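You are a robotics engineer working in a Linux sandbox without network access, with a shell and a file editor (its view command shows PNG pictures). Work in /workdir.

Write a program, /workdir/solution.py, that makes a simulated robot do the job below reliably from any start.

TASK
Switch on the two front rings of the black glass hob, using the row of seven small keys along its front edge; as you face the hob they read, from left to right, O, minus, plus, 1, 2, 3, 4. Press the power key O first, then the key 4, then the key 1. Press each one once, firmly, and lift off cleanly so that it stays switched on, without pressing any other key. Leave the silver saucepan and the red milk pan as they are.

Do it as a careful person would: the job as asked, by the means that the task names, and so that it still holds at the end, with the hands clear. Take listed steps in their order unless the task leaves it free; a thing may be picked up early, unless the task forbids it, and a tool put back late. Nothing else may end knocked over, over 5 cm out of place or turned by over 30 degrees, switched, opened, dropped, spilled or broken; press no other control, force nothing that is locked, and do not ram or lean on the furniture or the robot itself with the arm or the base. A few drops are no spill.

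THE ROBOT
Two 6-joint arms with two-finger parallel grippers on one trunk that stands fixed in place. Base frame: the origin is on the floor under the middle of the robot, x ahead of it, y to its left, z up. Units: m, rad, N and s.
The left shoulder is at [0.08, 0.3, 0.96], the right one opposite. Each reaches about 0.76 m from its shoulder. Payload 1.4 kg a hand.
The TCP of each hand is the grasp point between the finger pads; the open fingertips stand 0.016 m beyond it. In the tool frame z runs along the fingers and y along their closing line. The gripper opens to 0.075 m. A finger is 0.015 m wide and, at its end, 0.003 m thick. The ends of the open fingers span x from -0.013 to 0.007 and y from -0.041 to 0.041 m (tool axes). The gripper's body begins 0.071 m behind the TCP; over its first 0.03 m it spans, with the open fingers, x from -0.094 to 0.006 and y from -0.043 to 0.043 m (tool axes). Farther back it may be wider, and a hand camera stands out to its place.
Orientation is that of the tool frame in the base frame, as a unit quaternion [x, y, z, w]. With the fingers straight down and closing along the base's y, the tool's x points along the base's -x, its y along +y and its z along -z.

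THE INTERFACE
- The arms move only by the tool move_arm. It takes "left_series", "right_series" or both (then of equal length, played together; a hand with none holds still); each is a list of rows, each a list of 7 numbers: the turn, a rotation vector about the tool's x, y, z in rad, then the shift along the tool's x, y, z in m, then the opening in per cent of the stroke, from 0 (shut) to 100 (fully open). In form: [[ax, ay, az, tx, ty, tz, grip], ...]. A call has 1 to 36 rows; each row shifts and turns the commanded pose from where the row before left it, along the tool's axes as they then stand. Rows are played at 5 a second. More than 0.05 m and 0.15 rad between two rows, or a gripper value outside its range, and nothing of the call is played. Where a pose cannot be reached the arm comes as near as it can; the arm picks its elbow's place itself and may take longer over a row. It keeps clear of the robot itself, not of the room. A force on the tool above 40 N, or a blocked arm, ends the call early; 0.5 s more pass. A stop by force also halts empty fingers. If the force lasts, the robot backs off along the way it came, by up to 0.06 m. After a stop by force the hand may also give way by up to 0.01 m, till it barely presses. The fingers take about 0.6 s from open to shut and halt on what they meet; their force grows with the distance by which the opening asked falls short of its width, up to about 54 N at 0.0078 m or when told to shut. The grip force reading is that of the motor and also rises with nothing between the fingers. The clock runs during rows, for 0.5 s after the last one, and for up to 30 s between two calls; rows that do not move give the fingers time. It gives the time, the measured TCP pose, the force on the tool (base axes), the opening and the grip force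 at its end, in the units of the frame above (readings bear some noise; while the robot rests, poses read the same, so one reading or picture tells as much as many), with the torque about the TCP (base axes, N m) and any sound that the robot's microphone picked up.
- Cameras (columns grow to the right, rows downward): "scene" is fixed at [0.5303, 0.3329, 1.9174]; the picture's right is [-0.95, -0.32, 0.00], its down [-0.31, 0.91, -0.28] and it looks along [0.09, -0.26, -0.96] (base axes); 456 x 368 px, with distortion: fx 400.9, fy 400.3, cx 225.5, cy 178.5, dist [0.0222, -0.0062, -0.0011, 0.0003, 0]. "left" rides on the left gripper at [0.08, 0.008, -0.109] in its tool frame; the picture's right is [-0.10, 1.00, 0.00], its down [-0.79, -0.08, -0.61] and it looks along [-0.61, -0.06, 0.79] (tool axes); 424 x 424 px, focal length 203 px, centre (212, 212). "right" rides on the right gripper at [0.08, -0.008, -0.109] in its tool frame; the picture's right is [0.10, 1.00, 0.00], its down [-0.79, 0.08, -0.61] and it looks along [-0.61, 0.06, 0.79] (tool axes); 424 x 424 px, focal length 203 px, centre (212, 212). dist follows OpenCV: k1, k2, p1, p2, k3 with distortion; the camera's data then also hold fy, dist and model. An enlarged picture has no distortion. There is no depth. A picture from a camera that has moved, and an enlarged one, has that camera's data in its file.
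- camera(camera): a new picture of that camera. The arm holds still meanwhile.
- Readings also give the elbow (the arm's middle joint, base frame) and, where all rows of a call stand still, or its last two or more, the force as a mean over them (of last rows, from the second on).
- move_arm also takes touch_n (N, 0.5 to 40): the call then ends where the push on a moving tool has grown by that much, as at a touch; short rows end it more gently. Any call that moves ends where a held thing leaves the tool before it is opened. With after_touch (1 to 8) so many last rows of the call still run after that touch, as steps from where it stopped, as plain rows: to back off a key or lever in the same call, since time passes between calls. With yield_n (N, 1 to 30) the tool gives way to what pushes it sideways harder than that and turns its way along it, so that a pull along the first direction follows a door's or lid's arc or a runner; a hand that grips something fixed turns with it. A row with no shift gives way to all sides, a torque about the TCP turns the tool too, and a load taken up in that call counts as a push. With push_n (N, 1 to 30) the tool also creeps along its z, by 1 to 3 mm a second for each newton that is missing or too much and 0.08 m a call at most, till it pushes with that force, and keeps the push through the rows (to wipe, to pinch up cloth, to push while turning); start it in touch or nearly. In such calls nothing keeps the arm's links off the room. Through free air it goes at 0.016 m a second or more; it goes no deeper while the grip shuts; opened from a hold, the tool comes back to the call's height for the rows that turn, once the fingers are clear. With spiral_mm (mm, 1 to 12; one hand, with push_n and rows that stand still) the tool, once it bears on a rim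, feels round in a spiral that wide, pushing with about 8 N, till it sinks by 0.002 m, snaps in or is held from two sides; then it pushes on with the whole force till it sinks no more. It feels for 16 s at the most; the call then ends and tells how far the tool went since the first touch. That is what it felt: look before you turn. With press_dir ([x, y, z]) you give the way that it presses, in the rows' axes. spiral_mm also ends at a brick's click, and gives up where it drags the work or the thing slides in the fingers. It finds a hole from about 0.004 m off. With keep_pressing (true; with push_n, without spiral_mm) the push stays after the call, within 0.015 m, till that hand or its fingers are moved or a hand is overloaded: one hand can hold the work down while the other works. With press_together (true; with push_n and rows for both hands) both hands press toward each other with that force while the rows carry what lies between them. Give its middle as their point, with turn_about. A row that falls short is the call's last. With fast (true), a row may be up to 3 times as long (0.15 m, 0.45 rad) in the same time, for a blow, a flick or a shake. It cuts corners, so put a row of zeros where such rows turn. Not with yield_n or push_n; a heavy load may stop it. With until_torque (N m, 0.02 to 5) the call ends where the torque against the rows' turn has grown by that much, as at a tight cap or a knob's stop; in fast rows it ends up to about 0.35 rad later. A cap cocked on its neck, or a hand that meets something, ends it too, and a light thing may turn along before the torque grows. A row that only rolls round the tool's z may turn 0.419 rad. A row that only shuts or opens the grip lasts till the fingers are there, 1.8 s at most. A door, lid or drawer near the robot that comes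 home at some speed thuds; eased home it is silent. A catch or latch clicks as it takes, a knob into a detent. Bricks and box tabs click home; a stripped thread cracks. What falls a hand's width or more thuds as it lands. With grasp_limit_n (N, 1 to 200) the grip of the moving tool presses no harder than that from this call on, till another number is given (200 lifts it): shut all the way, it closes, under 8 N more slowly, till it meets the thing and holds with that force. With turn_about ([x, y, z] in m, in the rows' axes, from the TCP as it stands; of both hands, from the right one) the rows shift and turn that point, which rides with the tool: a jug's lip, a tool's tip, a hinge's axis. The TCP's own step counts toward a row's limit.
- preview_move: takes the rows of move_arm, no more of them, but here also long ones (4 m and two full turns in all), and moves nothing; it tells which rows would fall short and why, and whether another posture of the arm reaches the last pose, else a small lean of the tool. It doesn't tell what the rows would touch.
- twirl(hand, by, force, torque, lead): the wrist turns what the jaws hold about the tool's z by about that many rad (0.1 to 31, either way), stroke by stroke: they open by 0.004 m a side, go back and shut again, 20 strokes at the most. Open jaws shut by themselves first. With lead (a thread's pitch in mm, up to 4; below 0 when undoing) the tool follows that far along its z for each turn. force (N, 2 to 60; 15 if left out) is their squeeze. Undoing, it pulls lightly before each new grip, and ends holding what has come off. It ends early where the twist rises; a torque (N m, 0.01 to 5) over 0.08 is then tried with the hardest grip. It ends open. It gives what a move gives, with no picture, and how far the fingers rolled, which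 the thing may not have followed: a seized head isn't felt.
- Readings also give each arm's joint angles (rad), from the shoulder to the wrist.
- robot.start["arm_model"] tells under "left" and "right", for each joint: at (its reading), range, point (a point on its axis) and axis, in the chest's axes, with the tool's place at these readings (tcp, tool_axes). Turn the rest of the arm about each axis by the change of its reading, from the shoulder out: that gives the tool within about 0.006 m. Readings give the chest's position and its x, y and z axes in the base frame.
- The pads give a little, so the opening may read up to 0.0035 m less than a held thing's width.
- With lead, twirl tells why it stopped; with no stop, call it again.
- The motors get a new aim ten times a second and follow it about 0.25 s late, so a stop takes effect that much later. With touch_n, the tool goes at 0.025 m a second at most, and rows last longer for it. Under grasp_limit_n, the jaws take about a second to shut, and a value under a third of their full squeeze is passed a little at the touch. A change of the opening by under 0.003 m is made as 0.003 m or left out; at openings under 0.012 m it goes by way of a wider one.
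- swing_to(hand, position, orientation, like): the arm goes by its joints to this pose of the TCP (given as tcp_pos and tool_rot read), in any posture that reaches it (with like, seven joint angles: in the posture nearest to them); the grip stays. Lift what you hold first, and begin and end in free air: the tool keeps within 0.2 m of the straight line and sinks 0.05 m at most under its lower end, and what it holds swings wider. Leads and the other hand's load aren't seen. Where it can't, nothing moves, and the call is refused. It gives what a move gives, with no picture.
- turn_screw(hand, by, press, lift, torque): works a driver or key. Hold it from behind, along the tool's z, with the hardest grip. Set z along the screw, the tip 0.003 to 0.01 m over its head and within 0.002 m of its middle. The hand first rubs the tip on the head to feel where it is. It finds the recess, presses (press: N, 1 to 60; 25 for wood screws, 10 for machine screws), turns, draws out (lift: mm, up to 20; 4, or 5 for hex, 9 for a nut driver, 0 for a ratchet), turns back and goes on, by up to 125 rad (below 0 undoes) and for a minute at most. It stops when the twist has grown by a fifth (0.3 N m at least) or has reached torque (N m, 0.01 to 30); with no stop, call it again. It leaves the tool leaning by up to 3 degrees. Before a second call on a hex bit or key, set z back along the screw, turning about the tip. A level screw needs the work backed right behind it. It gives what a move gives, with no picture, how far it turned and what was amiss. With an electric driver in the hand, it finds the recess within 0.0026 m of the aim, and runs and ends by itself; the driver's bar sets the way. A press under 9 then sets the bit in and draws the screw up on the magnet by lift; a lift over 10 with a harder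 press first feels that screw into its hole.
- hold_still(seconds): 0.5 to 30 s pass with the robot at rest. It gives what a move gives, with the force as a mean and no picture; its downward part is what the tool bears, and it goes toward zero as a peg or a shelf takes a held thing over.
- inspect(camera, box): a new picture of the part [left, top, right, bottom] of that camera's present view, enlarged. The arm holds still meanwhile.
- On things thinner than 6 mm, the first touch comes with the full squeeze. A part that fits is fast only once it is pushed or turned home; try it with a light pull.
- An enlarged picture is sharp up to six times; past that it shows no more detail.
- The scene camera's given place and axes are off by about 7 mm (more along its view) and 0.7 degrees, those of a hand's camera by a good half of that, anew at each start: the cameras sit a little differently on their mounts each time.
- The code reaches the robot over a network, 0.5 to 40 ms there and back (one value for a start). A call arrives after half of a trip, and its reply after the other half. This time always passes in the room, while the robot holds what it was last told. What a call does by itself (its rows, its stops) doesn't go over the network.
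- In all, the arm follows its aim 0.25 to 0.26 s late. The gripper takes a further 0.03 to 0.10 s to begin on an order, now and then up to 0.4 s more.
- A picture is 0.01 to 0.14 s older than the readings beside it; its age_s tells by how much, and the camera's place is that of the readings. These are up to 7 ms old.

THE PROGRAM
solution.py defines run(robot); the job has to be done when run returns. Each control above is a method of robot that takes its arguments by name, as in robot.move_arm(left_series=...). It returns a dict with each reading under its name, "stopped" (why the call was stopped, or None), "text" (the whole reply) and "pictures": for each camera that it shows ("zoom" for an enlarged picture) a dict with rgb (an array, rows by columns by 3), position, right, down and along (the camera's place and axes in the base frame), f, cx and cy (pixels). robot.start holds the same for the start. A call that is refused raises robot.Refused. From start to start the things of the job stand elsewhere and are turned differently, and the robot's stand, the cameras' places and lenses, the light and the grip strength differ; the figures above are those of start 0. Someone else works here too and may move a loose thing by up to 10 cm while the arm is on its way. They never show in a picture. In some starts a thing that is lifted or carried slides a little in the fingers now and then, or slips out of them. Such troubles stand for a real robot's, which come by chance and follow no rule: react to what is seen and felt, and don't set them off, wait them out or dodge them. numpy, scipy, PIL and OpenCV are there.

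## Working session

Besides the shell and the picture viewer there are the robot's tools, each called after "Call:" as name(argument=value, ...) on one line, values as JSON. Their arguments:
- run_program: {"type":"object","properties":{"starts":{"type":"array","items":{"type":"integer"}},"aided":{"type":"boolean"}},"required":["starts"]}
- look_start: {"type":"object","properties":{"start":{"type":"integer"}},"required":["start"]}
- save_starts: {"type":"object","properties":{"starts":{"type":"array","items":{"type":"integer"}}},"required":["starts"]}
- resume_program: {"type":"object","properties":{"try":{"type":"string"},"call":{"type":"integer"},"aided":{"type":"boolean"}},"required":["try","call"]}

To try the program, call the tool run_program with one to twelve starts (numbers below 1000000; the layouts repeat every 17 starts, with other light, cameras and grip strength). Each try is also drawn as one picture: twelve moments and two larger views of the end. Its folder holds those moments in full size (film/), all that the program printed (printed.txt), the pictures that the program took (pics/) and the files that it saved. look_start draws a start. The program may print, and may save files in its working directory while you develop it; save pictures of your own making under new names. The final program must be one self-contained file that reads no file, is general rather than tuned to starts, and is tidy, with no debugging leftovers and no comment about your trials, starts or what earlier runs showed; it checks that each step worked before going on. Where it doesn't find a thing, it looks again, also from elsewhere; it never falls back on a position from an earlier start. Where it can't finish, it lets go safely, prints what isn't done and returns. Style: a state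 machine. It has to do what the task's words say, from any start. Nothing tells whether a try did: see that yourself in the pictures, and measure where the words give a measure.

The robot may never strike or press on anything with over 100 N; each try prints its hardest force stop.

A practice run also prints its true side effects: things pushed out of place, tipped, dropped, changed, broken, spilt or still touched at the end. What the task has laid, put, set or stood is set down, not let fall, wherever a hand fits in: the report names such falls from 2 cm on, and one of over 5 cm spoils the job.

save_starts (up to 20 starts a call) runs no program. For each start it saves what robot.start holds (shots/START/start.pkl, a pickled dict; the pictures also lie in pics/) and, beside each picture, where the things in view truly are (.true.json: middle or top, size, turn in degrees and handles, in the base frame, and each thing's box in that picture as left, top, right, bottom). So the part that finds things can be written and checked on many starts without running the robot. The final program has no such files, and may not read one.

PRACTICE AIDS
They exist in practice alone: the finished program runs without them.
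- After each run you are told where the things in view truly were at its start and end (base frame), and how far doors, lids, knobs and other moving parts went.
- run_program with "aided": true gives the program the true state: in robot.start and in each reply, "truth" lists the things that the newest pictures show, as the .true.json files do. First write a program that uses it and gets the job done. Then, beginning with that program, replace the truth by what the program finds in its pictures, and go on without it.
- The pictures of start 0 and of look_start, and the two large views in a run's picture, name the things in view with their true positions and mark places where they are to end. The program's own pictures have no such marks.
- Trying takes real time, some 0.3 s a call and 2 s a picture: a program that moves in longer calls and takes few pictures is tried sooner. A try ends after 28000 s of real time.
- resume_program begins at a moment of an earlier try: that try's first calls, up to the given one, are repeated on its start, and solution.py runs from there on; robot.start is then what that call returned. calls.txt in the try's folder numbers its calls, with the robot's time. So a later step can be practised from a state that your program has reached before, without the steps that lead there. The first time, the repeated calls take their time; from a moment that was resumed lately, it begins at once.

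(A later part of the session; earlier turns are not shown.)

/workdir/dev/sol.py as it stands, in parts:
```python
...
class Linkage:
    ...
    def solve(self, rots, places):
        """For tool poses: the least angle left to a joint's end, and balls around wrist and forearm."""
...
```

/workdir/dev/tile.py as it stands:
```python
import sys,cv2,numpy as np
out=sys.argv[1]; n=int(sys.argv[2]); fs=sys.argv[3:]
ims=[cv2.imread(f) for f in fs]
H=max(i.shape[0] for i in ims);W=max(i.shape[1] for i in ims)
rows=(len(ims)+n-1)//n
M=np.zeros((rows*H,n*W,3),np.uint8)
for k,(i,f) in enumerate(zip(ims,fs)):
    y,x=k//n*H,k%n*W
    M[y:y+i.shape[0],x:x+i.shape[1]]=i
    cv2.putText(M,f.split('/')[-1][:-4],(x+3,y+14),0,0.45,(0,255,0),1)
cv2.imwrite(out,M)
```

Call:
run_program(starts=[1,3,4,5,6,7,12,14])

```text
start 1: the program ran to its end; ended at 96 s after 111 calls; force stops 0; side effects: none; picture: runs/010_start1/film.png
truly, at the start (base frame, m): hob power key middle [0.504, 0.308, 0.911], slid to -0.0 (shut 0.0, open 0.002); hob four zone key middle [0.504, 0.048, 0.911], slid to -0.0 (shut 0.0, open 0.002); hob one zone key middle [0.504, 0.168, 0.911], slid to -0.0 (shut 0.0, open 0.002); hob two zone key middle [0.504, 0.128, 0.911], slid to -0.0 (shut 0.0, open 0.002); hob three zone key middle [0.504, 0.088, 0.911], slid to -0.0 (shut 0.0, open 0.002); hob plus key middle [0.504, 0.228, 0.911], slid to -0.0 (shut 0.0, open 0.002); hob minus key middle [0.504, 0.268, 0.911], slid to -0.0 (shut 0.0, open 0.002); milk pan middle [0.66, 0.016, 0.962], turned -1.0 degrees; saucepan middle [0.704, 0.236, 0.97], turned -16.0 degrees; oven function knob middle [0.448, 0.326, 0.8], turned to -0.0 degrees (shut 0.0, open 180.0); oven temperature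 knob middle [0.448, 0.028, 0.8], turned to -0.0 degrees (shut 0.0, open 260.0); fridge door middle [0.477, -0.615, 1.065], turned to 0.0 degrees (shut 0.0, open 100.0); oven door middle [0.467, 0.178, 0.509], turned to -0.0 degrees (shut 0.0, open 86.0)
truly, at the end (base frame, m): hob power key middle [0.504, 0.308, 0.911], slid to -0.0 (shut 0.0, open 0.002); hob four zone key middle [0.504, 0.048, 0.911], slid to -0.0 (shut 0.0, open 0.002); hob one zone key middle [0.504, 0.168, 0.911], slid to -0.0 (shut 0.0, open 0.002); hob two zone key middle [0.504, 0.128, 0.911], slid to -0.0 (shut 0.0, open 0.002); hob three zone key middle [0.504, 0.088, 0.911], slid to -0.0 (shut 0.0, open 0.002); hob plus key middle [0.504, 0.228, 0.911], slid to -0.0 (shut 0.0, open 0.002); hob minus key middle [0.504, 0.268, 0.911], slid to -0.0 (shut 0.0, open 0.002); milk pan middle [0.66, 0.016, 0.962], turned -1.0 degrees; saucepan middle [0.704, 0.236, 0.97], turned -16.0 degrees; oven function knob middle [0.448, 0.326, 0.8], turned to -0.0 degrees (shut 0.0, open 180.0); fridge door middle [0.477, -0.615, 1.065], turned to 0.0 degrees (shut 0.0, open 100.0); oven temperature knob middle [0.448, 0.028, 0.8], turned to -0.0 degrees (shut 0.0, open 260.0)
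truly, parts that move: hob power key slides from 0 (shut) to 2 (open) mm: -0 at the start, -0 to 1.4 on the way, -0 at the end; hob four zone key slides from 0 (shut) to 2 (open) mm: -0 at the start, -0 to 1.3 on the way, -0 at the end; hob one zone key slides from 0 (shut) to 2 (open) mm: -0 at the start, -0 to 1.3 on the way, -0 at the end; hob two zone key slides from 0 (shut) to 2 (open) mm: -0 at the start, -0 to -0 on the way, -0 at the end; hob three zone key slides from 0 (shut) to 2 (open) mm: -0 at the start, -0 to -0 on the way, -0 at the end; hob plus key slides from 0 (shut) to 2 (open) mm: -0 at the start, -0 to -0 on the way, -0 at the end; hob minus key slides from 0 (shut) to 2 (open) mm: -0 at the start, -0 to -0 on the way, -0 at the end; oven function knob turns from 0 (shut) to 180 (open) degrees: -0 at the start, -0 to -0 on the way, -0 at the end
key O clicked
take_aim: the hand camera does not make out key 4
key 4 clicked
ring 4 glows
key 1 clicked
ring 1 glows
done: both front rings are on and the hands are clear

start 3: the program ran to its end; ended at 79 s after 97 calls; force stops 0; side effects: none; picture: runs/010_start3/film.png
truly, at the start (base frame, m): hob power key middle [0.554, 0.258, 0.911], slid to -0.0 (shut 0.0, open 0.002); hob four zone key middle [0.554, -0.002, 0.911], slid to -0.0 (shut 0.0, open 0.002); hob one zone key middle [0.554, 0.118, 0.911], slid to -0.0 (shut 0.0, open 0.002); hob two zone key middle [0.554, 0.078, 0.911], slid to -0.0 (shut 0.0, open 0.002); hob three zone key middle [0.554, 0.038, 0.911], slid to -0.0 (shut 0.0, open 0.002); hob plus key middle [0.554, 0.178, 0.911], slid to -0.0 (shut 0.0, open 0.002); hob minus key middle [0.554, 0.218, 0.911], slid to -0.0 (shut 0.0, open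 0.002); milk pan middle [0.674, -0.043, 0.962], turned 27.0 degrees; saucepan middle [0.798, 0.256, 0.97], turned 0.0 degrees; oven function knob middle [0.498, 0.276, 0.8], turned to -0.0 degrees (shut 0.0, open 180.0); oven temperature knob middle [0.498, -0.022, 0.8], turned to -0.0 degrees (shut 0.0, open 260.0); white tub middle [0.325, 0.635, 0.92], turned 0.0 degrees; lid middle [0.325, 0.635, 0.935], turned 0.0 degrees; oven manual middle [0.735, 0.515, 0.915], turned 42.0 degrees; fridge door middle [0.527, -0.665, 1.065], turned to 0.0 degrees (shut 0.0, open 100.0); oven door middle [0.517, 0.128, 0.509], turned to -0.0 degrees (shut 0.0, open 86.0)
truly, at the end (base frame, m): hob power key middle [0.554, 0.258, 0.911], slid to -0.0 (shut 0.0, open 0.002); hob four zone key middle [0.554, -0.002, 0.911], slid to -0.0 (shut 0.0, open 0.002); hob one zone key middle [0.554, 0.118, 0.911], slid to -0.0 (shut 0.0, open 0.002); hob two zone key middle [0.554, 0.078, 0.911], slid to -0.0 (shut 0.0, open 0.002); hob three zone key middle [0.554, 0.038, 0.911], slid to -0.0 (shut 0.0, open 0.002); hob plus key middle [0.554, 0.178, 0.911], slid to -0.0 (shut 0.0, open 0.002); hob minus key middle [0.554, 0.218, 0.911], slid to -0.0 (shut 0.0, open 0.002); milk pan middle [0.674, -0.043, 0.962], turned 27.0 degrees; saucepan middle [0.798, 0.256, 0.97], turned 0.0 degrees; oven function knob middle [0.498, 0.276, 0.8], turned to -0.0 degrees (shut 0.0, open 180.0); lid middle [0.325, 0.635, 0.935], turned 0.0 degrees; white tub middle [0.325, 0.635, 0.92], turned 0.0 degrees; oven temperature knob middle [0.498, -0.022, 0.8], turned to -0.0 degrees (shut 0.0, open 260.0); fridge door middle [0.527, -0.665, 1.065], turned to 0.0 degrees (shut 0.0, open 100.0)
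truly, parts that move: hob power key slides from 0 (shut) to 2 (open) mm: -0 at the start, -0 to 1.3 on the way, -0 at the end; hob four zone key slides from 0 (shut) to 2 (open) mm: -0 at the start, -0 to 1 on the way, -0 at the end; hob one zone key slides from 0 (shut) to 2 (open) mm: -0 at the start, -0 to 1.2 on the way, -0 at the end; hob two zone key slides from 0 (shut) to 2 (open) mm: -0 at the start, -0 to -0 on the way, -0 at the end; hob three zone key slides from 0 (shut) to 2 (open) mm: -0 at the start, -0 to -0 on the way, -0 at the end; hob plus key slides from 0 (shut) to 2 (open) mm: -0 at the start, -0 to -0 on the way, -0 at the end; hob minus key slides from 0 (shut) to 2 (open) mm: -0 at the start, -0 to -0 on the way, -0 at the end; oven function knob turns from 0 (shut) to 180 (open) degrees: -0 at the start, -0 to -0 on the way, -0 at the end
key O clicked
key 4 clicked
ring 4 is not seen to glow yet
key 1 clicked
ring 1 glows
NOT DONE: pressed, but not seen to glow: ring 4

start 4: the program ran to its end; ended at 73 s after 87 calls; force stops 0; side effects: none; picture: runs/010_start4/film.png
truly, at the start (base frame, m): hob power key middle [0.604, 0.308, 0.911], slid to -0.0 (shut 0.0, open 0.002); hob four zone key middle [0.604, 0.048, 0.911], slid to -0.0 (shut 0.0, open 0.002); hob one zone key middle [0.604, 0.168, 0.911], slid to -0.0 (shut 0.0, open 0.002); hob two zone key middle [0.604, 0.128, 0.911], slid to -0.0 (shut 0.0, open 0.002); hob three zone key middle [0.604, 0.088, 0.911], slid to -0.0 (shut 0.0, open 0.002); hob plus key middle [0.604, 0.228, 0.911], slid to -0.0 (shut 0.0, open 0.002); hob minus key middle [0.604, 0.268, 0.911], slid to -0.0 (shut 0.0, open 0.002); milk pan middle [0.862, 0.041,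 0.962], turned 3.0 degrees; saucepan middle [0.851, 0.26, 0.97], turned -13.0 degrees; oven function knob middle [0.548, 0.326, 0.8], turned to -0.0 degrees (shut 0.0, open 180.0); oven temperature knob middle [0.548, 0.028, 0.8], turned to -0.0 degrees (shut 0.0, open 260.0); fridge door middle [0.577, -0.615, 1.065], turned to 0.0 degrees (shut 0.0, open 100.0); oven door middle [0.567, 0.178, 0.509], turned to -0.0 degrees (shut 0.0, open 86.0)
truly, at the end (base frame, m): hob power key middle [0.604, 0.308, 0.911], slid to -0.0 (shut 0.0, open 0.002); hob four zone key middle [0.604, 0.048, 0.911], slid to -0.0 (shut 0.0, open 0.002); hob one zone key middle [0.604, 0.168, 0.911], slid to -0.0 (shut 0.0, open 0.002); hob two zone key middle [0.604, 0.128, 0.911], slid to -0.0 (shut 0.0, open 0.002); hob three zone key middle [0.604, 0.088, 0.911], slid to -0.0 (shut 0.0, open 0.002); hob plus key middle [0.604, 0.228, 0.911], slid to -0.0 (shut 0.0, open 0.002); hob minus key middle [0.604, 0.268, 0.911], slid to -0.0 (shut 0.0, open 0.002); milk pan middle [0.862, 0.041, 0.962], turned 3.0 degrees; saucepan middle [0.851, 0.26, 0.97], turned -13.0 degrees; oven function knob middle [0.548, 0.326, 0.8], turned to -0.0 degrees (shut 0.0, open 180.0); fridge door middle [0.577, -0.615, 1.065], turned to 0.0 degrees (shut 0.0, open 100.0)
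truly, parts that move: hob power key slides from 0 (shut) to 2 (open) mm: -0 at the start, -0 to 1.1 on the way, -0 at the end; hob four zone key slides from 0 (shut) to 2 (open) mm: -0 at the start, -0 to 1.2 on the way, -0 at the end; hob one zone key slides from 0 (shut) to 2 (open) mm: -0 at the start, -0 to 0.6 on the way, -0 at the end; hob two zone key slides from 0 (shut) to 2 (open) mm: -0 at the start, -0 to -0 on the way, -0 at the end; hob three zone key slides from 0 (shut) to 2 (open) mm: -0 at the start, -0 to -0 on the way, -0 at the end; hob plus key slides from 0 (shut) to 2 (open) mm: -0 at the start, -0 to -0 on the way, -0 at the end; hob minus key slides from 0 (shut) to 2 (open) mm: -0 at the start, -0 to -0 on the way, -0 at the end; oven function knob turns from 0 (shut) to 180 (open) degrees: -0 at the start, -0 to -0 on the way, -0 at the end
key O clicked
key 4 clicked
ring 4 is not seen to glow yet
key 1 clicked
ring 1 is not seen to glow yet
NOT DONE: pressed, but not seen to glow: ring 1, 4

start 5: the program ran to its end; ended at 101 s after 116 calls; force stops 0; side effects: none; picture: runs/010_start5/film.png
truly, at the start (base frame, m): hob power key middle [0.604, 0.308, 0.911], slid to -0.0 (shut 0.0, open 0.002); hob four zone key middle [0.604, 0.048, 0.911], slid to -0.0 (shut 0.0, open 0.002); hob one zone key middle [0.604, 0.168, 0.911], slid to -0.0 (shut 0.0, open 0.002); hob two zone key middle [0.604, 0.128, 0.911], slid to -0.0 (shut 0.0, open 0.002); hob three zone key middle [0.604, 0.088, 0.911], slid to -0.0 (shut 0.0, open 0.002); hob plus key middle [0.604, 0.228, 0.911], slid to -0.0 (shut 0.0, open 0.002); hob minus key middle [0.604, 0.268, 0.911], slid to -0.0 (shut 0.0, open 0.002); milk pan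 middle [0.737, 0.057, 0.962], turned 132.0 degrees; saucepan middle [0.848, 0.306, 0.97], turned 0.0 degrees; oven function knob middle [0.548, 0.326, 0.8], turned to -0.0 degrees (shut 0.0, open 180.0); oven temperature knob middle [0.548, 0.028, 0.8], turned to -0.0 degrees (shut 0.0, open 260.0); white tub middle [0.375, 0.685, 0.92], turned 0.0 degrees; lid middle [0.375, 0.685, 0.935], turned 0.0 degrees; fridge door middle [0.577, -0.615, 1.065], turned to 0.0 degrees (shut 0.0, open 100.0); oven door middle [0.567, 0.178, 0.509], turned to -0.0 degrees (shut 0.0, open 86.0)
truly, at the end (base frame, m): hob power key middle [0.604, 0.308, 0.911], slid to -0.0 (shut 0.0, open 0.002); hob four zone key middle [0.604, 0.048, 0.911], slid to -0.0 (shut 0.0, open 0.002); hob one zone key middle [0.604, 0.168, 0.911], slid to -0.0 (shut 0.0, open 0.002); hob two zone key middle [0.604, 0.128, 0.911], slid to -0.0 (shut 0.0, open 0.002); hob three zone key middle [0.604, 0.088, 0.911], slid to -0.0 (shut 0.0, open 0.002); hob plus key middle [0.604, 0.228, 0.911], slid to -0.0 (shut 0.0, open 0.002); hob minus key middle [0.604, 0.268, 0.911], slid to -0.0 (shut 0.0, open 0.002); milk pan middle [0.737, 0.057, 0.962], turned 132.0 degrees; saucepan middle [0.848, 0.306, 0.97], turned 0.0 degrees; oven function knob middle [0.548, 0.326, 0.8], turned to -0.0 degrees (shut 0.0, open 180.0); lid middle [0.375, 0.685, 0.935], turned 0.0 degrees; white tub middle [0.375, 0.685, 0.92], turned 0.0 degrees; fridge door middle [0.577, -0.615, 1.065], turned to 0.0 degrees (shut 0.0, open 100.0)
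truly, parts that move: hob power key slides from 0 (shut) to 2 (open) mm: -0 at the start, -0 to 1.3 on the way, -0 at the end; hob four zone key slides from 0 (shut) to 2 (open) mm: -0 at the start, -0 to 0.9 on the way, -0 at the end; hob one zone key slides from 0 (shut) to 2 (open) mm: -0 at the start, -0 to 1.3 on the way, -0 at the end; hob two zone key slides from 0 (shut) to 2 (open) mm: -0 at the start, -0 to -0 on the way, -0 at the end; hob three zone key slides from 0 (shut) to 2 (open) mm: -0 at the start, -0 to -0 on the way, -0 at the end; hob plus key slides from 0 (shut) to 2 (open) mm: -0 at the start, -0 to -0 on the way, -0 at the end; hob minus key slides from 0 (shut) to 2 (open) mm: -0 at the start, -0 to -0 on the way, -0 at the end; oven function knob turns from 0 (shut) to 180 (open) degrees: -0 at the start, -0 to -0 on the way, -0 at the end
key O clicked
close_in: the hand camera does not make out key 4
close_in: the hand camera does not make out key 4
key 4 clicked
ring 4 glows
key 1 clicked
ring 1 glows
done: both front rings are on and the hands are clear

start 6: the program ran to its end; ended at 73 s after 87 calls; force stops 0; side effects: none; picture: runs/010_start6/film.png
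truly, at the start (base frame, m): hob four zone key middle [0.554, 0.048, 0.911], slid to -0.0 (shut 0.0, open 0.002); hob one zone key middle [0.554, 0.168, 0.911], slid to -0.0 (shut 0.0, open 0.002); hob two zone key middle [0.554, 0.128, 0.911], slid to -0.0 (shut 0.0, open 0.002); hob three zone key middle [0.554, 0.088, 0.911], slid to -0.0 (shut 0.0, open 0.002); hob plus key middle [0.554, 0.228, 0.911], slid to -0.0 (shut 0.0, open 0.002); hob minus key middle [0.554, 0.268, 0.911], slid to -0.0 (shut 0.0, open 0.002); milk pan middle [0.806, -0.016, 0.962], turned -16.0 degrees; saucepan middle [0.714, 0.259, 0.97], turned -176.0 degrees; oven function knob middle [0.498, 0.326, 0.8], turned to -0.0 degrees (shut 0.0, open 180.0); oven temperature knob middle [0.498, 0.028, 0.8], turned to -0.0 degrees (shut 0.0, open 260.0); fridge door middle [0.527, -0.615, 1.065], turned to 0.0 degrees (shut 0.0, open 100.0); white tub middle [0.325, 0.685, 0.92], turned 0.0 degrees; lid middle [0.325, 0.685, 0.935], turned 0.0 degrees; oven door middle [0.517, 0.178, 0.509], turned to -0.0 degrees (shut 0.0, open 86.0); oven manual middle [0.735, 0.565, 0.915], turned 42.0 degrees
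truly, at the end (base frame, m): hob four zone key middle [0.554, 0.048, 0.911], slid to -0.0 (shut 0.0, open 0.002); hob one zone key middle [0.554, 0.168, 0.911], slid to -0.0 (shut 0.0, open 0.002); hob two zone key middle [0.554, 0.128, 0.911], slid to -0.0 (shut 0.0, open 0.002); hob three zone key middle [0.554, 0.088, 0.911], slid to -0.0 (shut 0.0, open 0.002); hob plus key middle [0.554, 0.228, 0.911], slid to -0.0 (shut 0.0, open 0.002); hob minus key middle [0.554, 0.268, 0.911], slid to -0.0 (shut 0.0, open 0.002); milk pan middle [0.806, -0.016, 0.962], turned -16.0 degrees; saucepan middle [0.714, 0.259, 0.97], turned -176.0 degrees; oven function knob middle [0.498, 0.326, 0.8], turned to -0.0 degrees (shut 0.0, open 180.0); fridge door middle [0.527, -0.615, 1.065], turned to 0.0 degrees (shut 0.0, open 100.0); lid middle [0.325, 0.685, 0.935], turned 0.0 degrees; white tub middle [0.325, 0.685, 0.92], turned 0.0 degrees; oven temperature knob middle [0.498, 0.028, 0.8], turned to -0.0 degrees (shut 0.0, open 260.0)
truly, parts that move: hob four zone key slides from 0 (shut) to 2 (open) mm: -0 at the start, -0 to 1.3 on the way, -0 at the end; hob one zone key slides from 0 (shut) to 2 (open) mm: -0 at the start, -0 to 1.2 on the way, -0 at the end; hob two zone key slides from 0 (shut) to 2 (open) mm: -0 at the start, -0 to -0 on the way, -0 at the end; hob three zone key slides from 0 (shut) to 2 (open) mm: -0 at the start, -0 to -0 on the way, -0 at the end; hob plus key slides from 0 (shut) to 2 (open) mm: -0 at the start, -0 to -0 on the way, -0 at the end; hob minus key slides from 0 (shut) to 2 (open) mm: -0 at the start, -0 to -0 on the way, -0 at the end; oven function knob turns from 0 (shut) to 180 (open) degrees: -0 at the start, -0 to -0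 on the way, -0 at the end; oven temperature knob turns from 0 (shut) to 260 (open) degrees: -0 at the start, -0 to -0 on the way, -0 at the end
key O clicked
key 4 clicked
ring 4 glows
key 1 clicked
ring 1 glows
done: both front rings are on and the hands are clear

start 7: the program ran to its end; ended at 84 s after 99 calls; force stops 0; side effects: none; picture: runs/010_start7/film.png
truly, at the start (base frame, m): hob power key middle [0.554, 0.258, 0.911], slid to -0.0 (shut 0.0, open 0.002); hob four zone key middle [0.554, -0.002, 0.911], slid to -0.0 (shut 0.0, open 0.002); hob one zone key middle [0.554, 0.118, 0.911], slid to -0.0 (shut 0.0, open 0.002); hob two zone key middle [0.554, 0.078, 0.911], slid to -0.0 (shut 0.0, open 0.002); hob three zone key middle [0.554, 0.038, 0.911], slid to -0.0 (shut 0.0, open 0.002); hob plus key middle [0.554, 0.178, 0.911], slid to -0.0 (shut 0.0, open 0.002); hob minus key middle [0.554, 0.218, 0.911], slid to -0.0 (shut 0.0, open 0.002); milk pan middle [0.706, 0.013, 0.962], turned -31.0 degrees; saucepan middle [0.798, 0.256, 0.97], turned 0.0 degrees; oven function knob middle [0.498, 0.276, 0.8], turned to -0.0 degrees (shut 0.0, open 180.0); oven temperature knob middle [0.498, -0.022, 0.8], turned to -0.0 degrees (shut 0.0, open 260.0); oven manual middle [0.735, 0.515, 0.915], turned 42.0 degrees; fridge door middle [0.527, -0.665, 1.065], turned to 0.0 degrees (shut 0.0, open 100.0); oven door middle [0.517, 0.128, 0.509], turned to -0.0 degrees (shut 0.0, open 86.0)
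truly, at the end (base frame, m): hob power key middle [0.554, 0.258, 0.911], slid to -0.0 (shut 0.0, open 0.002); hob four zone key middle [0.554, -0.002, 0.911], slid to -0.0 (shut 0.0, open 0.002); hob one zone key middle [0.554, 0.118, 0.911], slid to -0.0 (shut 0.0, open 0.002); hob two zone key middle [0.554, 0.078, 0.911], slid to -0.0 (shut 0.0, open 0.002); hob three zone key middle [0.554, 0.038, 0.911], slid to -0.0 (shut 0.0, open 0.002); hob plus key middle [0.554, 0.178, 0.911], slid to -0.0 (shut 0.0, open 0.002); hob minus key middle [0.554, 0.218, 0.911], slid to -0.0 (shut 0.0, open 0.002); milk pan middle [0.706, 0.013, 0.962], turned -31.0 degrees; saucepan middle [0.798, 0.256, 0.97], turned 0.0 degrees; oven function knob middle [0.498, 0.276, 0.8], turned to -0.0 degrees (shut 0.0, open 180.0); oven temperature knob middle [0.498, -0.022, 0.8], turned to -0.0 degrees (shut 0.0, open 260.0); fridge door middle [0.527, -0.665, 1.065], turned to 0.0 degrees (shut 0.0, open 100.0)
truly, parts that move: hob power key slides from 0 (shut) to 2 (open) mm: -0 at the start, -0 to 1.3 on the way, -0 at the end; hob four zone key slides from 0 (shut) to 2 (open) mm: -0 at the start, -0 to 1.3 on the way, -0 at the end; hob one zone key slides from 0 (shut) to 2 (open) mm: -0 at the start, -0 to 1.3 on the way, -0 at the end; hob two zone key slides from 0 (shut) to 2 (open) mm: -0 at the start, -0 to -0 on the way, -0 at the end; hob three zone key slides from 0 (shut) to 2 (open) mm: -0 at the start, -0 to -0 on the way, -0 at the end; hob plus key slides from 0 (shut) to 2 (open) mm: -0 at the start, -0 to -0 on the way, -0 at the end; hob minus key slides from 0 (shut) to 2 (open) mm: -0 at the start, -0 to -0 on the way, -0 at the end; oven function knob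 turns from 0 (shut) to 180 (open) degrees: -0 at the start, -0 to -0 on the way, -0 at the end
key O clicked
key 4 clicked
ring 4 glows
key 1 clicked
ring 1 glows
done: both front rings are on and the hands are clear

start 12: the program ran to its end; ended at 118 s after 140 calls; force stops 0; side effects: none; picture: runs/010_start12/film.png
truly, at the start (base frame, m): hob power key middle [0.504, 0.258, 0.911], slid to -0.0 (shut 0.0, open 0.002); hob four zone key middle [0.504, -0.002, 0.911], slid to -0.0 (shut 0.0, open 0.002); hob one zone key middle [0.504, 0.118, 0.911], slid to -0.0 (shut 0.0, open 0.002); hob two zone key middle [0.504, 0.078, 0.911], slid to -0.0 (shut 0.0, open 0.002); hob three zone key middle [0.504, 0.038, 0.911], slid to -0.0 (shut 0.0, open 0.002); hob plus key middle [0.504, 0.178, 0.911], slid to -0.0 (shut 0.0, open 0.002); hob minus key middle [0.504, 0.218, 0.911], slid to -0.0 (shut 0.0, open 0.002); milk pan middle [0.76, -0.066, 0.962], turned -2.0 degrees; saucepan middle [0.665, 0.211, 0.97], turned -7.0 degrees; oven function knob middle [0.448, 0.276, 0.8], turned to -0.0 degrees (shut 0.0, open 180.0); oven temperature knob middle [0.448, -0.022, 0.8], turned to -0.0 degrees (shut 0.0, open 260.0); white tub middle [0.275, 0.635, 0.92], turned 0.0 degrees; lid middle [0.275, 0.635, 0.935], turned 0.0 degrees; fridge door middle [0.477, -0.665, 1.065], turned to 0.0 degrees (shut 0.0, open 100.0); oven manual middle [0.685, 0.515, 0.915], turned 42.0 degrees; oven door middle [0.467, 0.128, 0.509], turned to -0.0 degrees (shut 0.0, open 86.0)
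truly, at the end (base frame, m): hob power key middle [0.504, 0.258, 0.911], slid to -0.0 (shut 0.0, open 0.002); hob four zone key middle [0.504, -0.002, 0.911], slid to -0.0 (shut 0.0, open 0.002); hob one zone key middle [0.504, 0.118, 0.911], slid to -0.0 (shut 0.0, open 0.002); hob two zone key middle [0.504, 0.078, 0.911], slid to -0.0 (shut 0.0, open 0.002); hob three zone key middle [0.504, 0.038, 0.911], slid to -0.0 (shut 0.0, open 0.002); hob plus key middle [0.504, 0.178, 0.911], slid to -0.0 (shut 0.0, open 0.002); hob minus key middle [0.504, 0.218, 0.911], slid to -0.0 (shut 0.0, open 0.002); milk pan middle [0.76, -0.066, 0.962], turned -2.0 degrees; saucepan middle [0.665, 0.211, 0.97], turned -7.0 degrees; oven function knob middle [0.448, 0.276, 0.8], turned to -0.0 degrees (shut 0.0, open 180.0); lid middle [0.275, 0.635, 0.935], turned 0.0 degrees; white tub middle [0.275, 0.635, 0.92], turned 0.0 degrees; oven temperature knob middle [0.448, -0.022, 0.8], turned to -0.0 degrees (shut 0.0, open 260.0); fridge door middle [0.477, -0.665, 1.065], turned to 0.0 degrees (shut 0.0, open 100.0)
truly, parts that move: hob power key slides from 0 (shut) to 2 (open) mm: -0 at the start, -0 to 1.2 on the way, -0 at the end; hob four zone key slides from 0 (shut) to 2 (open) mm: -0 at the start, -0 to 1.3 on the way, -0 at the end; hob one zone key slides from 0 (shut) to 2 (open) mm: -0 at the start, -0 to 1.2 on the way, -0 at the end; hob two zone key slides from 0 (shut) to 2 (open) mm: -0 at the start, -0 to -0 on the way, -0 at the end; hob three zone key slides from 0 (shut) to 2 (open) mm: -0 at the start, -0 to -0 on the way, -0 at the end; hob plus key slides from 0 (shut) to 2 (open) mm: -0 at the start, -0 to -0 on the way, -0 at the end; hob minus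 key slides from 0 (shut) to 2 (open) mm: -0 at the start, -0 to -0 on the way, -0 at the end; oven function knob turns from 0 (shut) to 180 (open) degrees: -0 at the start, -0 to -0 on the way, -0 at the end
press: the hand camera does not make out key O
take_aim: the hand camera does not make out key O
key O clicked
key 4 clicked
ring 4 glows
key 1 clicked
ring 1 glows
done: both front rings are on and the hands are clear

start 14: the program ran to its end; ended at 82 s after 100 calls; force stops 0; side effects: none; picture: runs/010_start14/film.png
truly, at the start (base frame, m): hob power key middle [0.504, 0.258, 0.911], slid to -0.0 (shut 0.0, open 0.002); hob four zone key middle [0.504, -0.002, 0.911], slid to -0.0 (shut 0.0, open 0.002); hob one zone key middle [0.504, 0.118, 0.911], slid to -0.0 (shut 0.0, open 0.002); hob two zone key middle [0.504, 0.078, 0.911], slid to -0.0 (shut 0.0, open 0.002); hob three zone key middle [0.504, 0.038, 0.911], slid to -0.0 (shut 0.0, open 0.002); hob plus key middle [0.504, 0.178, 0.911], slid to -0.0 (shut 0.0, open 0.002); hob minus key middle [0.504, 0.218, 0.911], slid to -0.0 (shut 0.0, open 0.002); milk pan middle [0.665, 0.01, 0.962], turned -176.0 degrees; saucepan middle [0.626, 0.232, 0.97], turned -177.0 degrees; oven function knob middle [0.448, 0.276, 0.8], turned to -0.0 degrees (shut 0.0, open 180.0); oven temperature knob middle [0.448, -0.022, 0.8], turned to -0.0 degrees (shut 0.0, open 260.0); white tub middle [0.275, 0.635, 0.92], turned 0.0 degrees; lid middle [0.275, 0.635, 0.935], turned 0.0 degrees; fridge door middle [0.477, -0.665, 1.065], turned to 0.0 degrees (shut 0.0, open 100.0); oven manual middle [0.685, 0.515, 0.915], turned 42.0 degrees; oven door middle [0.467, 0.128, 0.509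], turned to -0.0 degrees (shut 0.0, open 86.0)
truly, at the end (base frame, m): hob power key middle [0.504, 0.258, 0.911], slid to -0.0 (shut 0.0, open 0.002); hob four zone key middle [0.504, -0.002, 0.911], slid to -0.0 (shut 0.0, open 0.002); hob one zone key middle [0.504, 0.118, 0.911], slid to -0.0 (shut 0.0, open 0.002); hob two zone key middle [0.504, 0.078, 0.911], slid to -0.0 (shut 0.0, open 0.002); hob three zone key middle [0.504, 0.038, 0.911], slid to -0.0 (shut 0.0, open 0.002); hob plus key middle [0.504, 0.178, 0.911], slid to -0.0 (shut 0.0, open 0.002); hob minus key middle [0.504, 0.218, 0.911], slid to -0.0 (shut 0.0, open 0.002); milk pan middle [0.665, 0.01, 0.962], turned -176.0 degrees; saucepan middle [0.626, 0.232, 0.97], turned -177.0 degrees; oven function knob middle [0.448, 0.276, 0.8], turned to -0.0 degrees (shut 0.0, open 180.0); lid middle [0.275, 0.635, 0.935], turned 0.0 degrees; white tub middle [0.275, 0.635, 0.92], turned 0.0 degrees; fridge door middle [0.477, -0.665, 1.065], turned to 0.0 degrees (shut 0.0, open 100.0); oven temperature knob middle [0.448, -0.022, 0.8], turned to -0.0 degrees (shut 0.0, open 260.0)
truly, parts that move: hob power key slides from 0 (shut) to 2 (open) mm: -0 at the start, -0 to 1.2 on the way, -0 at the end; hob four zone key slides from 0 (shut) to 2 (open) mm: -0 at the start, -0 to 1.2 on the way, -0 at the end; hob one zone key slides from 0 (shut) to 2 (open) mm: -0 at the start, -0 to 1.4 on the way, -0 at the end; hob two zone key slides from 0 (shut) to 2 (open) mm: -0 at the start, -0 to -0 on the way, -0 at the end; hob three zone key slides from 0 (shut) to 2 (open) mm: -0 at the start, -0 to -0 on the way, -0 at the end; hob plus key slides from 0 (shut) to 2 (open) mm: -0 at the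 start, -0 to -0 on the way, -0 at the end; hob minus key slides from 0 (shut) to 2 (open) mm: -0 at the start, -0 to -0 on the way, -0 at the end; oven function knob turns from 0 (shut) to 180 (open) degrees: -0 at the start, -0 to -0 on the way, -0 at the end
key O clicked
key 4 clicked
ring 4 glows
key 1 clicked
ring 1 glows
done: both front rings are on and the hands are clear
```

```bash
cd /workdir && grep -H "PRESSED" runs/010_*/dbg.txt | cut -c10-150; ls runs/010_start4/pics | tail -5;  ls runs/010_start3/pics | tail -5; ls runs/010_start4/film; cut -c1-150 runs/010_start4/dbg.txt | grep -v " rim \|handle\|mount" | sed -n '/PLAN 1/,$p'
```

```text
start1/dbg.txt:PRESSED O (0 42 45) key-tip [-3.3  0.1  2.4] lag [ 9.3 -2.6 18.3]
start1/dbg.txt:PRESSED 4 (15 42 -45) key-tip [-4.1 -2.5  0.7] lag [ 2.4  2.1 10.4]
start1/dbg.txt:PRESSED 1 (0 28 15) key-tip [ 0.5 -0.5  1.8] lag [-0.5 -1.6 15.7]
start12/dbg.txt:PRESSED O unseen
start12/dbg.txt:PRESSED O unseen
start12/dbg.txt:PRESSED 4 unseen
start12/dbg.txt:PRESSED 1 (0 35 30) key-tip [-1.4  0.   2. ] lag [ 3.  -1.4 25.6]
start14/dbg.txt:PRESSED O unseen
start14/dbg.txt:PRESSED 4 unseen
start14/dbg.txt:PRESSED 1 (-0 28 -0) key-tip [-1.7  0.3  1.8] lag [ 0.3 -2.  18.4]
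start3/dbg.txt:PRESSED O (-15 28 0) key-tip [-0.8 -2.   0.8] lag [ 2.7  0.6 19.9]
start3/dbg.txt:PRESSED 4 unseen
start3/dbg.txt:PRESSED 1 (-15 28 -15) key-tip [ 1.2 -2.8  0.8] lag [ 2.1  4.6 14.9]
start4/dbg.txt:PRESSED O (-1 35 30) key-tip [-2.3 -1.4  2.3] lag [ 3.1 -1.3  8.3]
start4/dbg.txt:PRESSED 4 (-1 42 -45) key-tip [-3.4 -1.9  0.8] lag [ 4.8 -2.  10. ]
start4/dbg.txt:PRESSED 1 unseen
start5/dbg.txt:PRESSED O (0 35 30) key-tip [-3.3 -1.4  2.5] lag [ 3.5  1.6 14. ]
start5/dbg.txt:PRESSED 4 unseen
start5/dbg.txt:PRESSED 1 unseen
start6/dbg.txt:PRESSED O (-44 35 -45) key-tip [-0.5  1.3  6.2] lag [-1.9 -0.  10. ]
start6/dbg.txt:PRESSED 4 unseen
start6/dbg.txt:PRESSED 1 (1 35 30) key-tip [-1.5  0.   2.9] lag [ 2.7 -1.1 13.8]
start7/dbg.txt:PRESSED O (1 28 15) key-tip [-0.2  0.3  3.2] lag [-1.3  0.5 18.3]
start7/dbg.txt:PRESSED 4 (31 42 45) key-tip [-2.8 -0.3  1.1] lag [ 6.1  4.  25.6]
start7/dbg.txt:PRESSED 1 (1 35 -30) key-tip [-0.8  0.2  1.2] lag [ 0.8 -0.9 21.2]
096_zoom.png
097_zoom.json
097_zoom.png
098_zoom.json
098_zoom.png
107_zoom.png
108_zoom.json
108_zoom.png
109_zoom.json
109_zoom.png
00_0s.png
01_6s.png
02_6s.png
03_20s.png
04_25s.png
05_30s.png
06_38s.png
07_43s.png
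08_52s.png
09_64s.png
10_70s.png
11_73s.png
PLAN 1 left (-1 35 -30) room 2.5 score 5.7 away [-8.9  0.1  4.5] 1
   mv 64 l tip [518.5 171.7 966.2] lag [-2.   1.2  1.1] rot [ 0.   0.1 -0.3] F [-4.6  1.6 -1.3]
   fit 65 f629 +:0.93 2:0.91 1:0.90 -:0.78 rot [ 5.8  0.7 -5.3]
   sight 1 key [602.4 162.4 910.7] key-tip [ 83.9  -9.3 -55.5]
   mv 67 l tip [569. 161. 940.] lag [-3.2 -0.5  2.3] rot [ 0.1  0.2 -0.1] F [-5.9  1.1 -1.3]
   fit 68 f570 2:0.91 1:0.91 +:0.90 rot [ 5.7  0.5 -5. ]
   sight 1 key [604.4 167.4 911.7] key-tip [ 35.4   6.4 -28.3]
   mv 70 l tip [606.1 165.7 926.2] lag [-1.6 -2.3  4.8] rot [-0.1 -0.4  0.5] F [-8.   2.2 -2.2]
   fit 71 f504 1:0.93 2:0.93 +:0.80 rot [ 5.7  0.7 -5.2]
   sight 1 key [603.  170.  911.5] key-tip [ -3.1   4.3 -14.7]
   mv 72 l tip [604.8 170.6 923. ] lag [ 0.3 -1.6 -0.4] rot [0.1 0.  0.5] F [ 2.6 -0.9  1. ]
   fit 73 f501 2:0.92 1:0.91 +:0.82 rot [ 5.5  0.8 -5.6]
   sight 1 key [602.3 169.4 911.6] key-tip [ -2.5  -1.2 -11.4]
   mv 74 l tip [601.3 170.4 914.8] lag [-1.3 -1.1 -4.6] rot [0.2 0.9 0.4] F [ 4.2 -2.   1.3]
   !! 75 move_arm heard: click
   mv 75 l tip [603.1 169.9 911.8] lag [-0.2 -0.9 -3.5] rot [0.1 0.8 0.2] F [ 6.4 -2.3  1.4]
   mv 76 l tip [603.1 169.4 912. ] lag [ 0.2 -1.   0.6] rot [-0.1  0.1  0. ] F [ 6.5 -2.1  2.5]
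   !! 77 move_arm heard: click
   mv 77 l tip [603.5 170.  910.5] lag [ 0.9 -0.3  3.1] rot [-0.3 -0.5 -0.1] F [-6.7  0.6 -0.8]
   mv 78 l tip [603.4 169.  911.4] lag [ 1.5 -0.9  7.9] rot [-0.4 -0.9 -0.4] F [-5.7  1.5  0.4]
   fit 79 f362 +:0.72 3:0.93 2:0.87 1:0.71 rot [ 5.3  0.8 -6. ]
   fit 80 f221 +:0.73 3:0.92 2:0.88 1:0.73 -:0.67 O:0.60 rot [ 5.4  0.8 -5.9]
PRESSED 1 unseen
   mv 81 l tip [603.8 170.8 934.5] lag [-0.8 -1.3  6. ] rot [-0.2 -0.5 -0.1] F [ 3.7 -0.7  1.9]
   mv 83 l tip [525.4 173.5 966.7] lag [ 1.5  0.3 -1.9] rot [-0.1  0.6 -0.2] F [ 6.5 -0.7  3.3]
   mv 84 l tip [ 291.1  300.5 1045.4] lag [2.4 0.8 3.5] rot [ 0.1 -0.   0.5] F [ 2.7 -2.3  3.3]
   glow 85 1 False
   glow 86 1 False
   glow 87 4 False
cpu 11.488329114999999
```

```bash
cd /workdir && for s in 1 3 4 5 6 7 12 14; do echo $s $(grep -o "PLAN .\|!! [0-9]* move_arm heard.*" runs/010_start$s/dbg.txt | sed 's/move_arm heard://;s/!!//' | tr '\n' ' '); done;  cut -c1-130 runs/010_start4/dbg.txt | grep -v " rim \|handle\|mount\|fit" | sed -n '/PLAN O/,/PLAN 1/p' | grep -B5 -A4 '!!'; python3 dev/tile.py /tmp/t.png 3 runs/010_start4/film/11* runs/010_start4/pics/09[78]_zoom.png runs/010_start3/film/11* runs/010_start3/pics/10[89]_zoom.png
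```

```text
1 PLAN O 26 click PLAN 4 PLAN 4 72 click PLAN 1 100 click
3 PLAN O 25 click PLAN 4 57 click 60 click PLAN 1 86 click
4 PLAN O 24 click 26 click PLAN 4 48 click 49 click PLAN 1 75 click 77 click
5 PLAN O 25 click PLAN 4 PLAN 4 PLAN 4 74 click PLAN 1 104 click
6 PLAN O 25 click PLAN 4 49 click PLAN 1 76 click
7 PLAN O 26 click PLAN 4 58 click PLAN 1 88 click
12 PLAN O PLAN O PLAN O 72 click PLAN 4 99 click PLAN 1 129 click
14 PLAN O 25 click PLAN 4 60 click PLAN 1 89 click
   sight O key [604.  311.2 918.7] key-tip [ 33.3   7.1 -28.2]
   mv 20 l tip [608.1 312.5 933.6] lag [-0.7 -0.4  3.4] rot [ 0.3 -0.6  0.1] F [-7.3 -0.4 -2.4]
   sight O key [603.5 313.8 917.6] key-tip [ -4.6   1.3 -16. ]
   mv 22 l tip [606.5 312.4 928.3] lag [ 1.1 -1.4  2.2] rot [ 0.2 -0.2  0.1] F [ 2.9 -1.1  2. ]
   mv 23 l tip [601.6 314.3 917.3] lag [-1.4 -0.5 -4.7] rot [0.1 1.  0.1] F [ 1.4 -1.5  0.4]
   !! 24 move_arm heard: click
   mv 24 l tip [604.2 312.9 915.1] lag [-0.2 -1.6 -2.8] rot [0.1 0.9 0. ] F [1.3 0.1 1. ]
   mv 25 l tip [604.8 314.1 915.6] lag [ 0.8 -1.   1.6] rot [ 0.   0.4 -0. ] F [ 5.9 -1.4  2.3]
   !! 26 move_arm heard: click
   mv 26 l tip [605.3 313.9 914.7] lag [ 2.  -1.   4.6] rot [ 0.  -0.6  0. ] F [ 8.6 -1.7  3.8]
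   mv 27 l tip [605.3 313.5 914.4] lag [ 3.1 -1.3  8.3] rot [-0.2 -1.1 -0.1] F [-3.8 -1.   1.8]
   sight O key [603.  312.1 916.8] key-tip [-2.3 -1.4  2.3]
PRESSED O (-1 35 30) key-tip [-2.3 -1.4  2.3] lag [ 3.1 -1.3  8.3]
--
   sight 4 key [604.3  45.3 913.3] key-tip [ 36.8   7.4 -26.4]
   mv 44 l tip [607.   45.5 928.8] lag [-0.6 -0.7  4.8] rot [-0.4 -0.7  0.1] F [-7.3  4.1 -2. ]
   sight 4 key [603.1  48.5 911.8] key-tip [ -3.9   3.  -17. ]
   mv 46 l tip [604.1  47.1 920.4] lag [-0.6 -1.3  0.5] rot [-0.1 -0.2  0.1] F [ 3.3 -2.   0.7]
   mv 47 l tip [603.6  48.5 915.2] lag [-0.2 -1.  -0.7] rot [-0.   0.4  0.3] F [-2.9  1.5 -0.3]
   !! 48 move_arm heard: click
   mv 48 l tip [604.6  48.6 912.2] lag [ 1.1 -0.9  0.3] rot [-0.1 -0.2  0.1] F [ 5.3 -3.7  2.1]
   !! 49 move_arm heard: click
   mv 49 l tip [605.   48.1 911.2] lag [ 2.4 -1.3  3.3] rot [-0.2 -0.6  0.2] F [ 4.2 -2.4  2.1]
   mv 50 l tip [605.   48.  910.3] lag [ 3.6 -1.6  6.2] rot [-0.4 -1.1  0.1] F [-4.7  2.8 -0.6]
   mv 51 l tip [605.   47.9 910.1] lag [ 4.8 -2.  10. ] rot [-0.6 -1.4  0.1] F [ 0.6 -0.5  1.9]
   sight 4 key [601.5  46.  910.9] key-tip [-3.4 -1.9  0.8]
```

View /tmp/t.png

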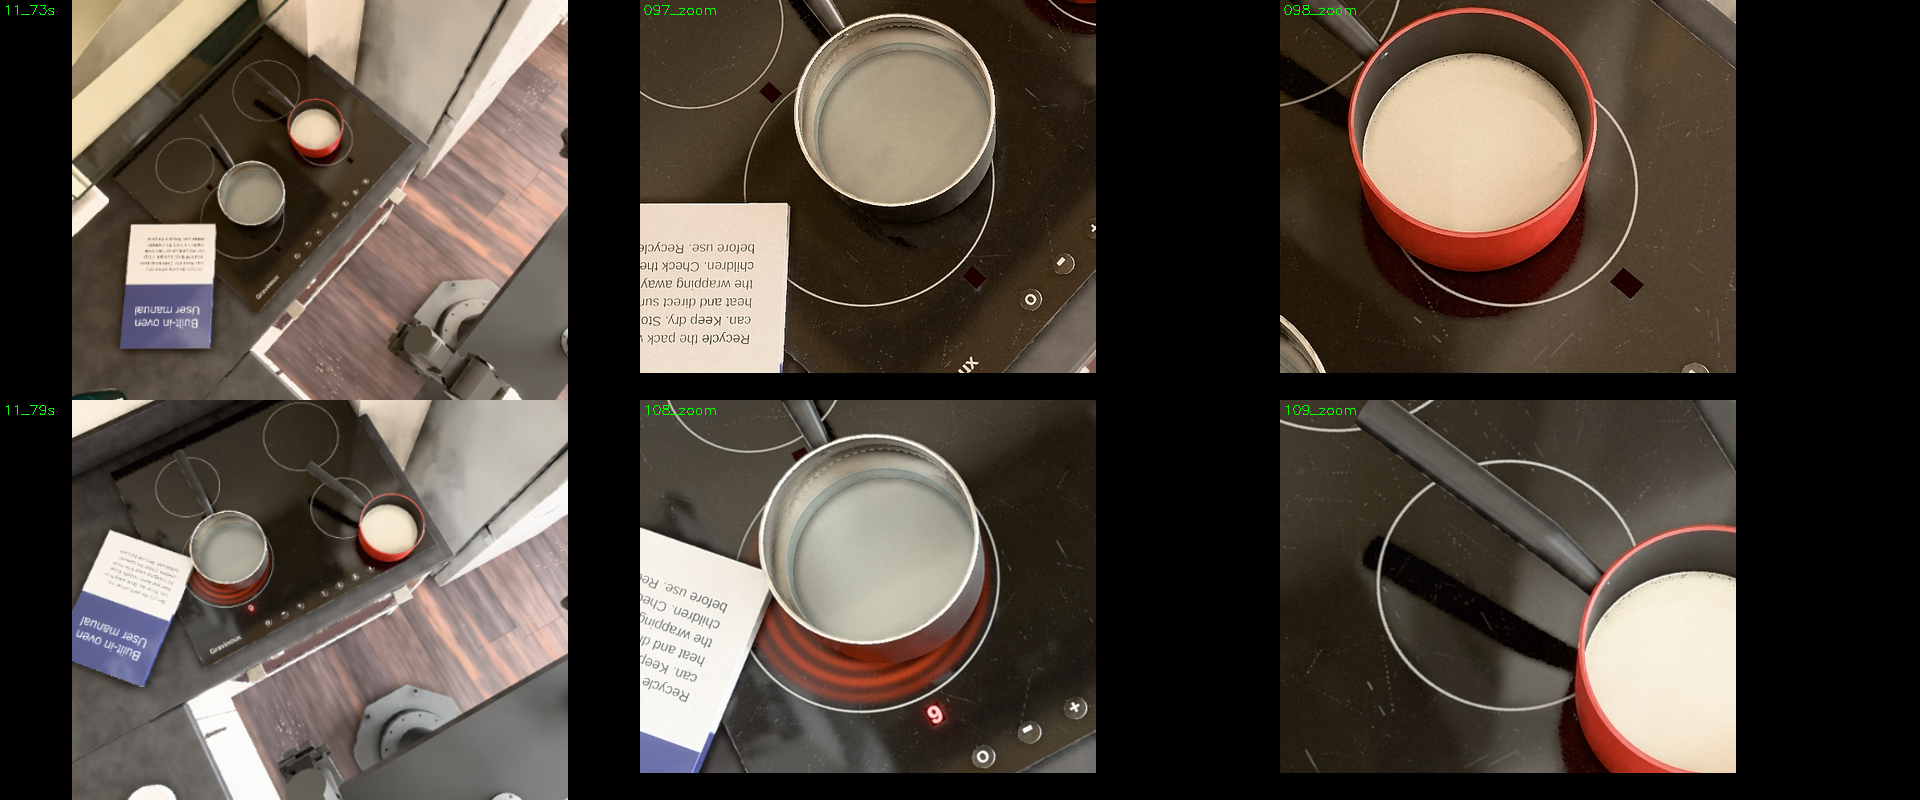

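```bash
cd /workdir && cat > dev/t_k.py <<'E'
import pickle,sys,glob,numpy as np
from scipy.spatial.transform import Rotation as R
np.set_printoptions(precision=3,suppress=True,linewidth=200)
def fk(m,chest,q):
    Rm=np.eye(3); t=np.zeros(3); ax=[];pt=[]
    for a,p,q0,qq in zip(np.array(m['axis']),np.array(m['point']),m['at'],q):
        ax.append(Rm@a); pt.append(Rm@p+t)
        r=R.from_rotvec(a*(qq-q0)).as_matrix(); t=Rm@(p-r@p)+t; Rm=Rm@r
    return np.array(ax),np.array(pt)+chest,Rm@m['tcp']+t+chest
if __name__=='__main__':
  DD=[];TT=[]
  for run in sys.argv[1:]:
    L=pickle.load(open(f'{run}/log.pkl','rb')); st=L[0][2]
    for side in ('left','right'):
        D=[];T=[]
        for e in L:
            if e[0]!='mv' or e[2]!=side or 'mean' not in e[5]['text']: continue
            r=e[5]; q=r[side+'_joint angles']; ax,pt,tcp=fk(st['arm_model'][side],np.array(st['chest position']),q)
            keep=[0,1,3,4,5,6]
            J=np.vstack([np.cross(ax,tcp-pt).T,ax.T])[:,keep]
            d=np.concatenate([e[4]-np.array(r[side+'_tcp_pos']),R.from_matrix(e[3]@R.from_quat(r[side+'_tool_rot']).as_matrix().T).as_rotvec()])
            D.append(np.linalg.solve(J,d)); T.append(-J.T@np.concatenate([r[side+'_force'],r[side+'_moment']]))
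        D=np.array(D);T=np.array(T)
        if len(D)<6: continue
        out=[]
        for j in range(6):
            k,b=np.polyfit(D[:,j],T[:,j],1); out.append('%5.1f(%+.2f r%.2f)'%(k,b,np.corrcoef(D[:,j],T[:,j])[0,1]))
        print(run,side,len(D),' '.join(out))
  print(L[3][5]['text'] if L[3][0]=='mv' else ''); print(st['arm_model']['left'])
E
python3 dev/t_k.py runs/010_start{1,3,4,5,12}
```

```text
runs/010_start1 left 11  47.3(+0.25 r0.49) -46.9(-0.11 r-0.47) 135.2(-0.23 r0.84)   0.6(-0.87 r0.01)  -7.8(-0.06 r-0.70)   3.0(+0.06 r0.11)
runs/010_start1 right 6 -59.6(+0.28 r-0.87) -38.7(-0.13 r-0.69) 102.2(+0.15 r0.81)  92.3(-1.02 r0.59)  14.4(-0.08 r0.63)   3.7(-0.04 r0.30)
runs/010_start3 left 14  -1.3(-0.19 r-0.01) -31.8(-0.14 r-0.69)  90.7(+0.14 r0.73)  10.9(-0.65 r0.13)   7.9(+0.05 r0.29)   3.9(+0.01 r0.11)
runs/010_start4 left 12   2.6(+0.05 r0.05) -90.8(+0.08 r-0.89)  48.7(-1.16 r0.26)  17.5(-1.18 r0.14)  -2.4(-0.02 r-0.09)   3.9(+0.08 r0.11)
runs/010_start5 left 13  59.0(-0.02 r0.42) -33.0(-0.21 r-0.47) -19.0(-1.60 r-0.14)  18.9(-0.99 r0.25) -26.7(+0.04 r-0.75)  16.3(+0.01 r0.59)
runs/010_start12 left 17  17.8(+0.07 r0.22)  -8.1(-0.21 r-0.09)  58.0(-0.66 r0.50)   7.0(-0.63 r0.09) -10.6(-0.03 r-0.35)   1.1(+0.05 r0.08)
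clock: 5.7
left_tcp_pos: [0.2859, 0.2977, 1.0535]
left_tool_rot: [0.001, 0.956, 0.0, 0.293]
left_force: [-0.8, 0.9, -2.0]
left_mean force: [-0.42, 0.7, -2.09]
left_moment: [-0.04, -0.04, 0.01]
left_finger_gap: 0.075
left_grasp_force: 0.0
left_joint angles: [0.014, -0.511, 0.0, 1.97, 1.087, 1.578, 0.009]
left_elbow: [-0.0488, 0.3007, 1.1901]
right_tcp_pos: [0.2862, -0.2975, 1.0584]
right_tool_rot: [0.0, 0.953, 0.0, 0.301]
right_force: [0.2, 1.7, 1.6]
right_mean force: [0.47, 0.92, 1.24]
right_moment: [-0.01, -0.05, 0.02]
right_finger_gap: 0.075
right_grasp_force: 0.0
right_joint angles: [0.014, -0.52, 0.0, 1.962, 1.087, 1.58, 0.012]
right_elbow: [-0.0512, -0.3021, 1.1889]
right joints allow a turn about the tool's z of: [2.269, -2.269]
chest position: [0.0, -0.0001, 0.9601]
chest axes: [[1.0, 0.0, 0.0], [0.0, 1.0, 0.0], [0.0, 0.0, 1.0]]
{'at': [0.00524, 0.13718, 0.0, 2.06211, 0.93969, 1.56451, -0.00541], 'range': [[-2.58309, 3.01942], [-1.53589, 2.05949], [0.0, 0.0], [0.03491, 3.05433], [-1.53589, 1.53589], [0.03491, 3.10669], [-2.05949, 2.05949]], 'point': [[0.06, 0.3, -0.0409], [0.08, 0.2999, 0.0], [0.08, 0.2999, 0.0], [0.1161, 0.2997, 0.2615], [0.3496, 0.2984, 0.166], [0.3893, 0.2983, 0.0921], [0.3499, 0.2982, 0.0567]], 'axis': [[0.0, 0.0, -1.0], [0.0053, 1.0, 0.0], [0.0, 0.0, 0.0], [0.0053, 1.0, 0.0], [0.0053, 1.0, 0.0], [1.0, -0.0053, 0.0026], [-0.0025, 0.0064, 1.0]], 'slides': [False, False, False, False, False, False, False], 'tcp': [0.3062, 0.2979, -0.0744], 'tool_axes': [[-0.9999, 0.0106, -0.0026], [0.0107, 0.9999, -0.0063], [0.0025, -0.0064, -1.0]]}
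```

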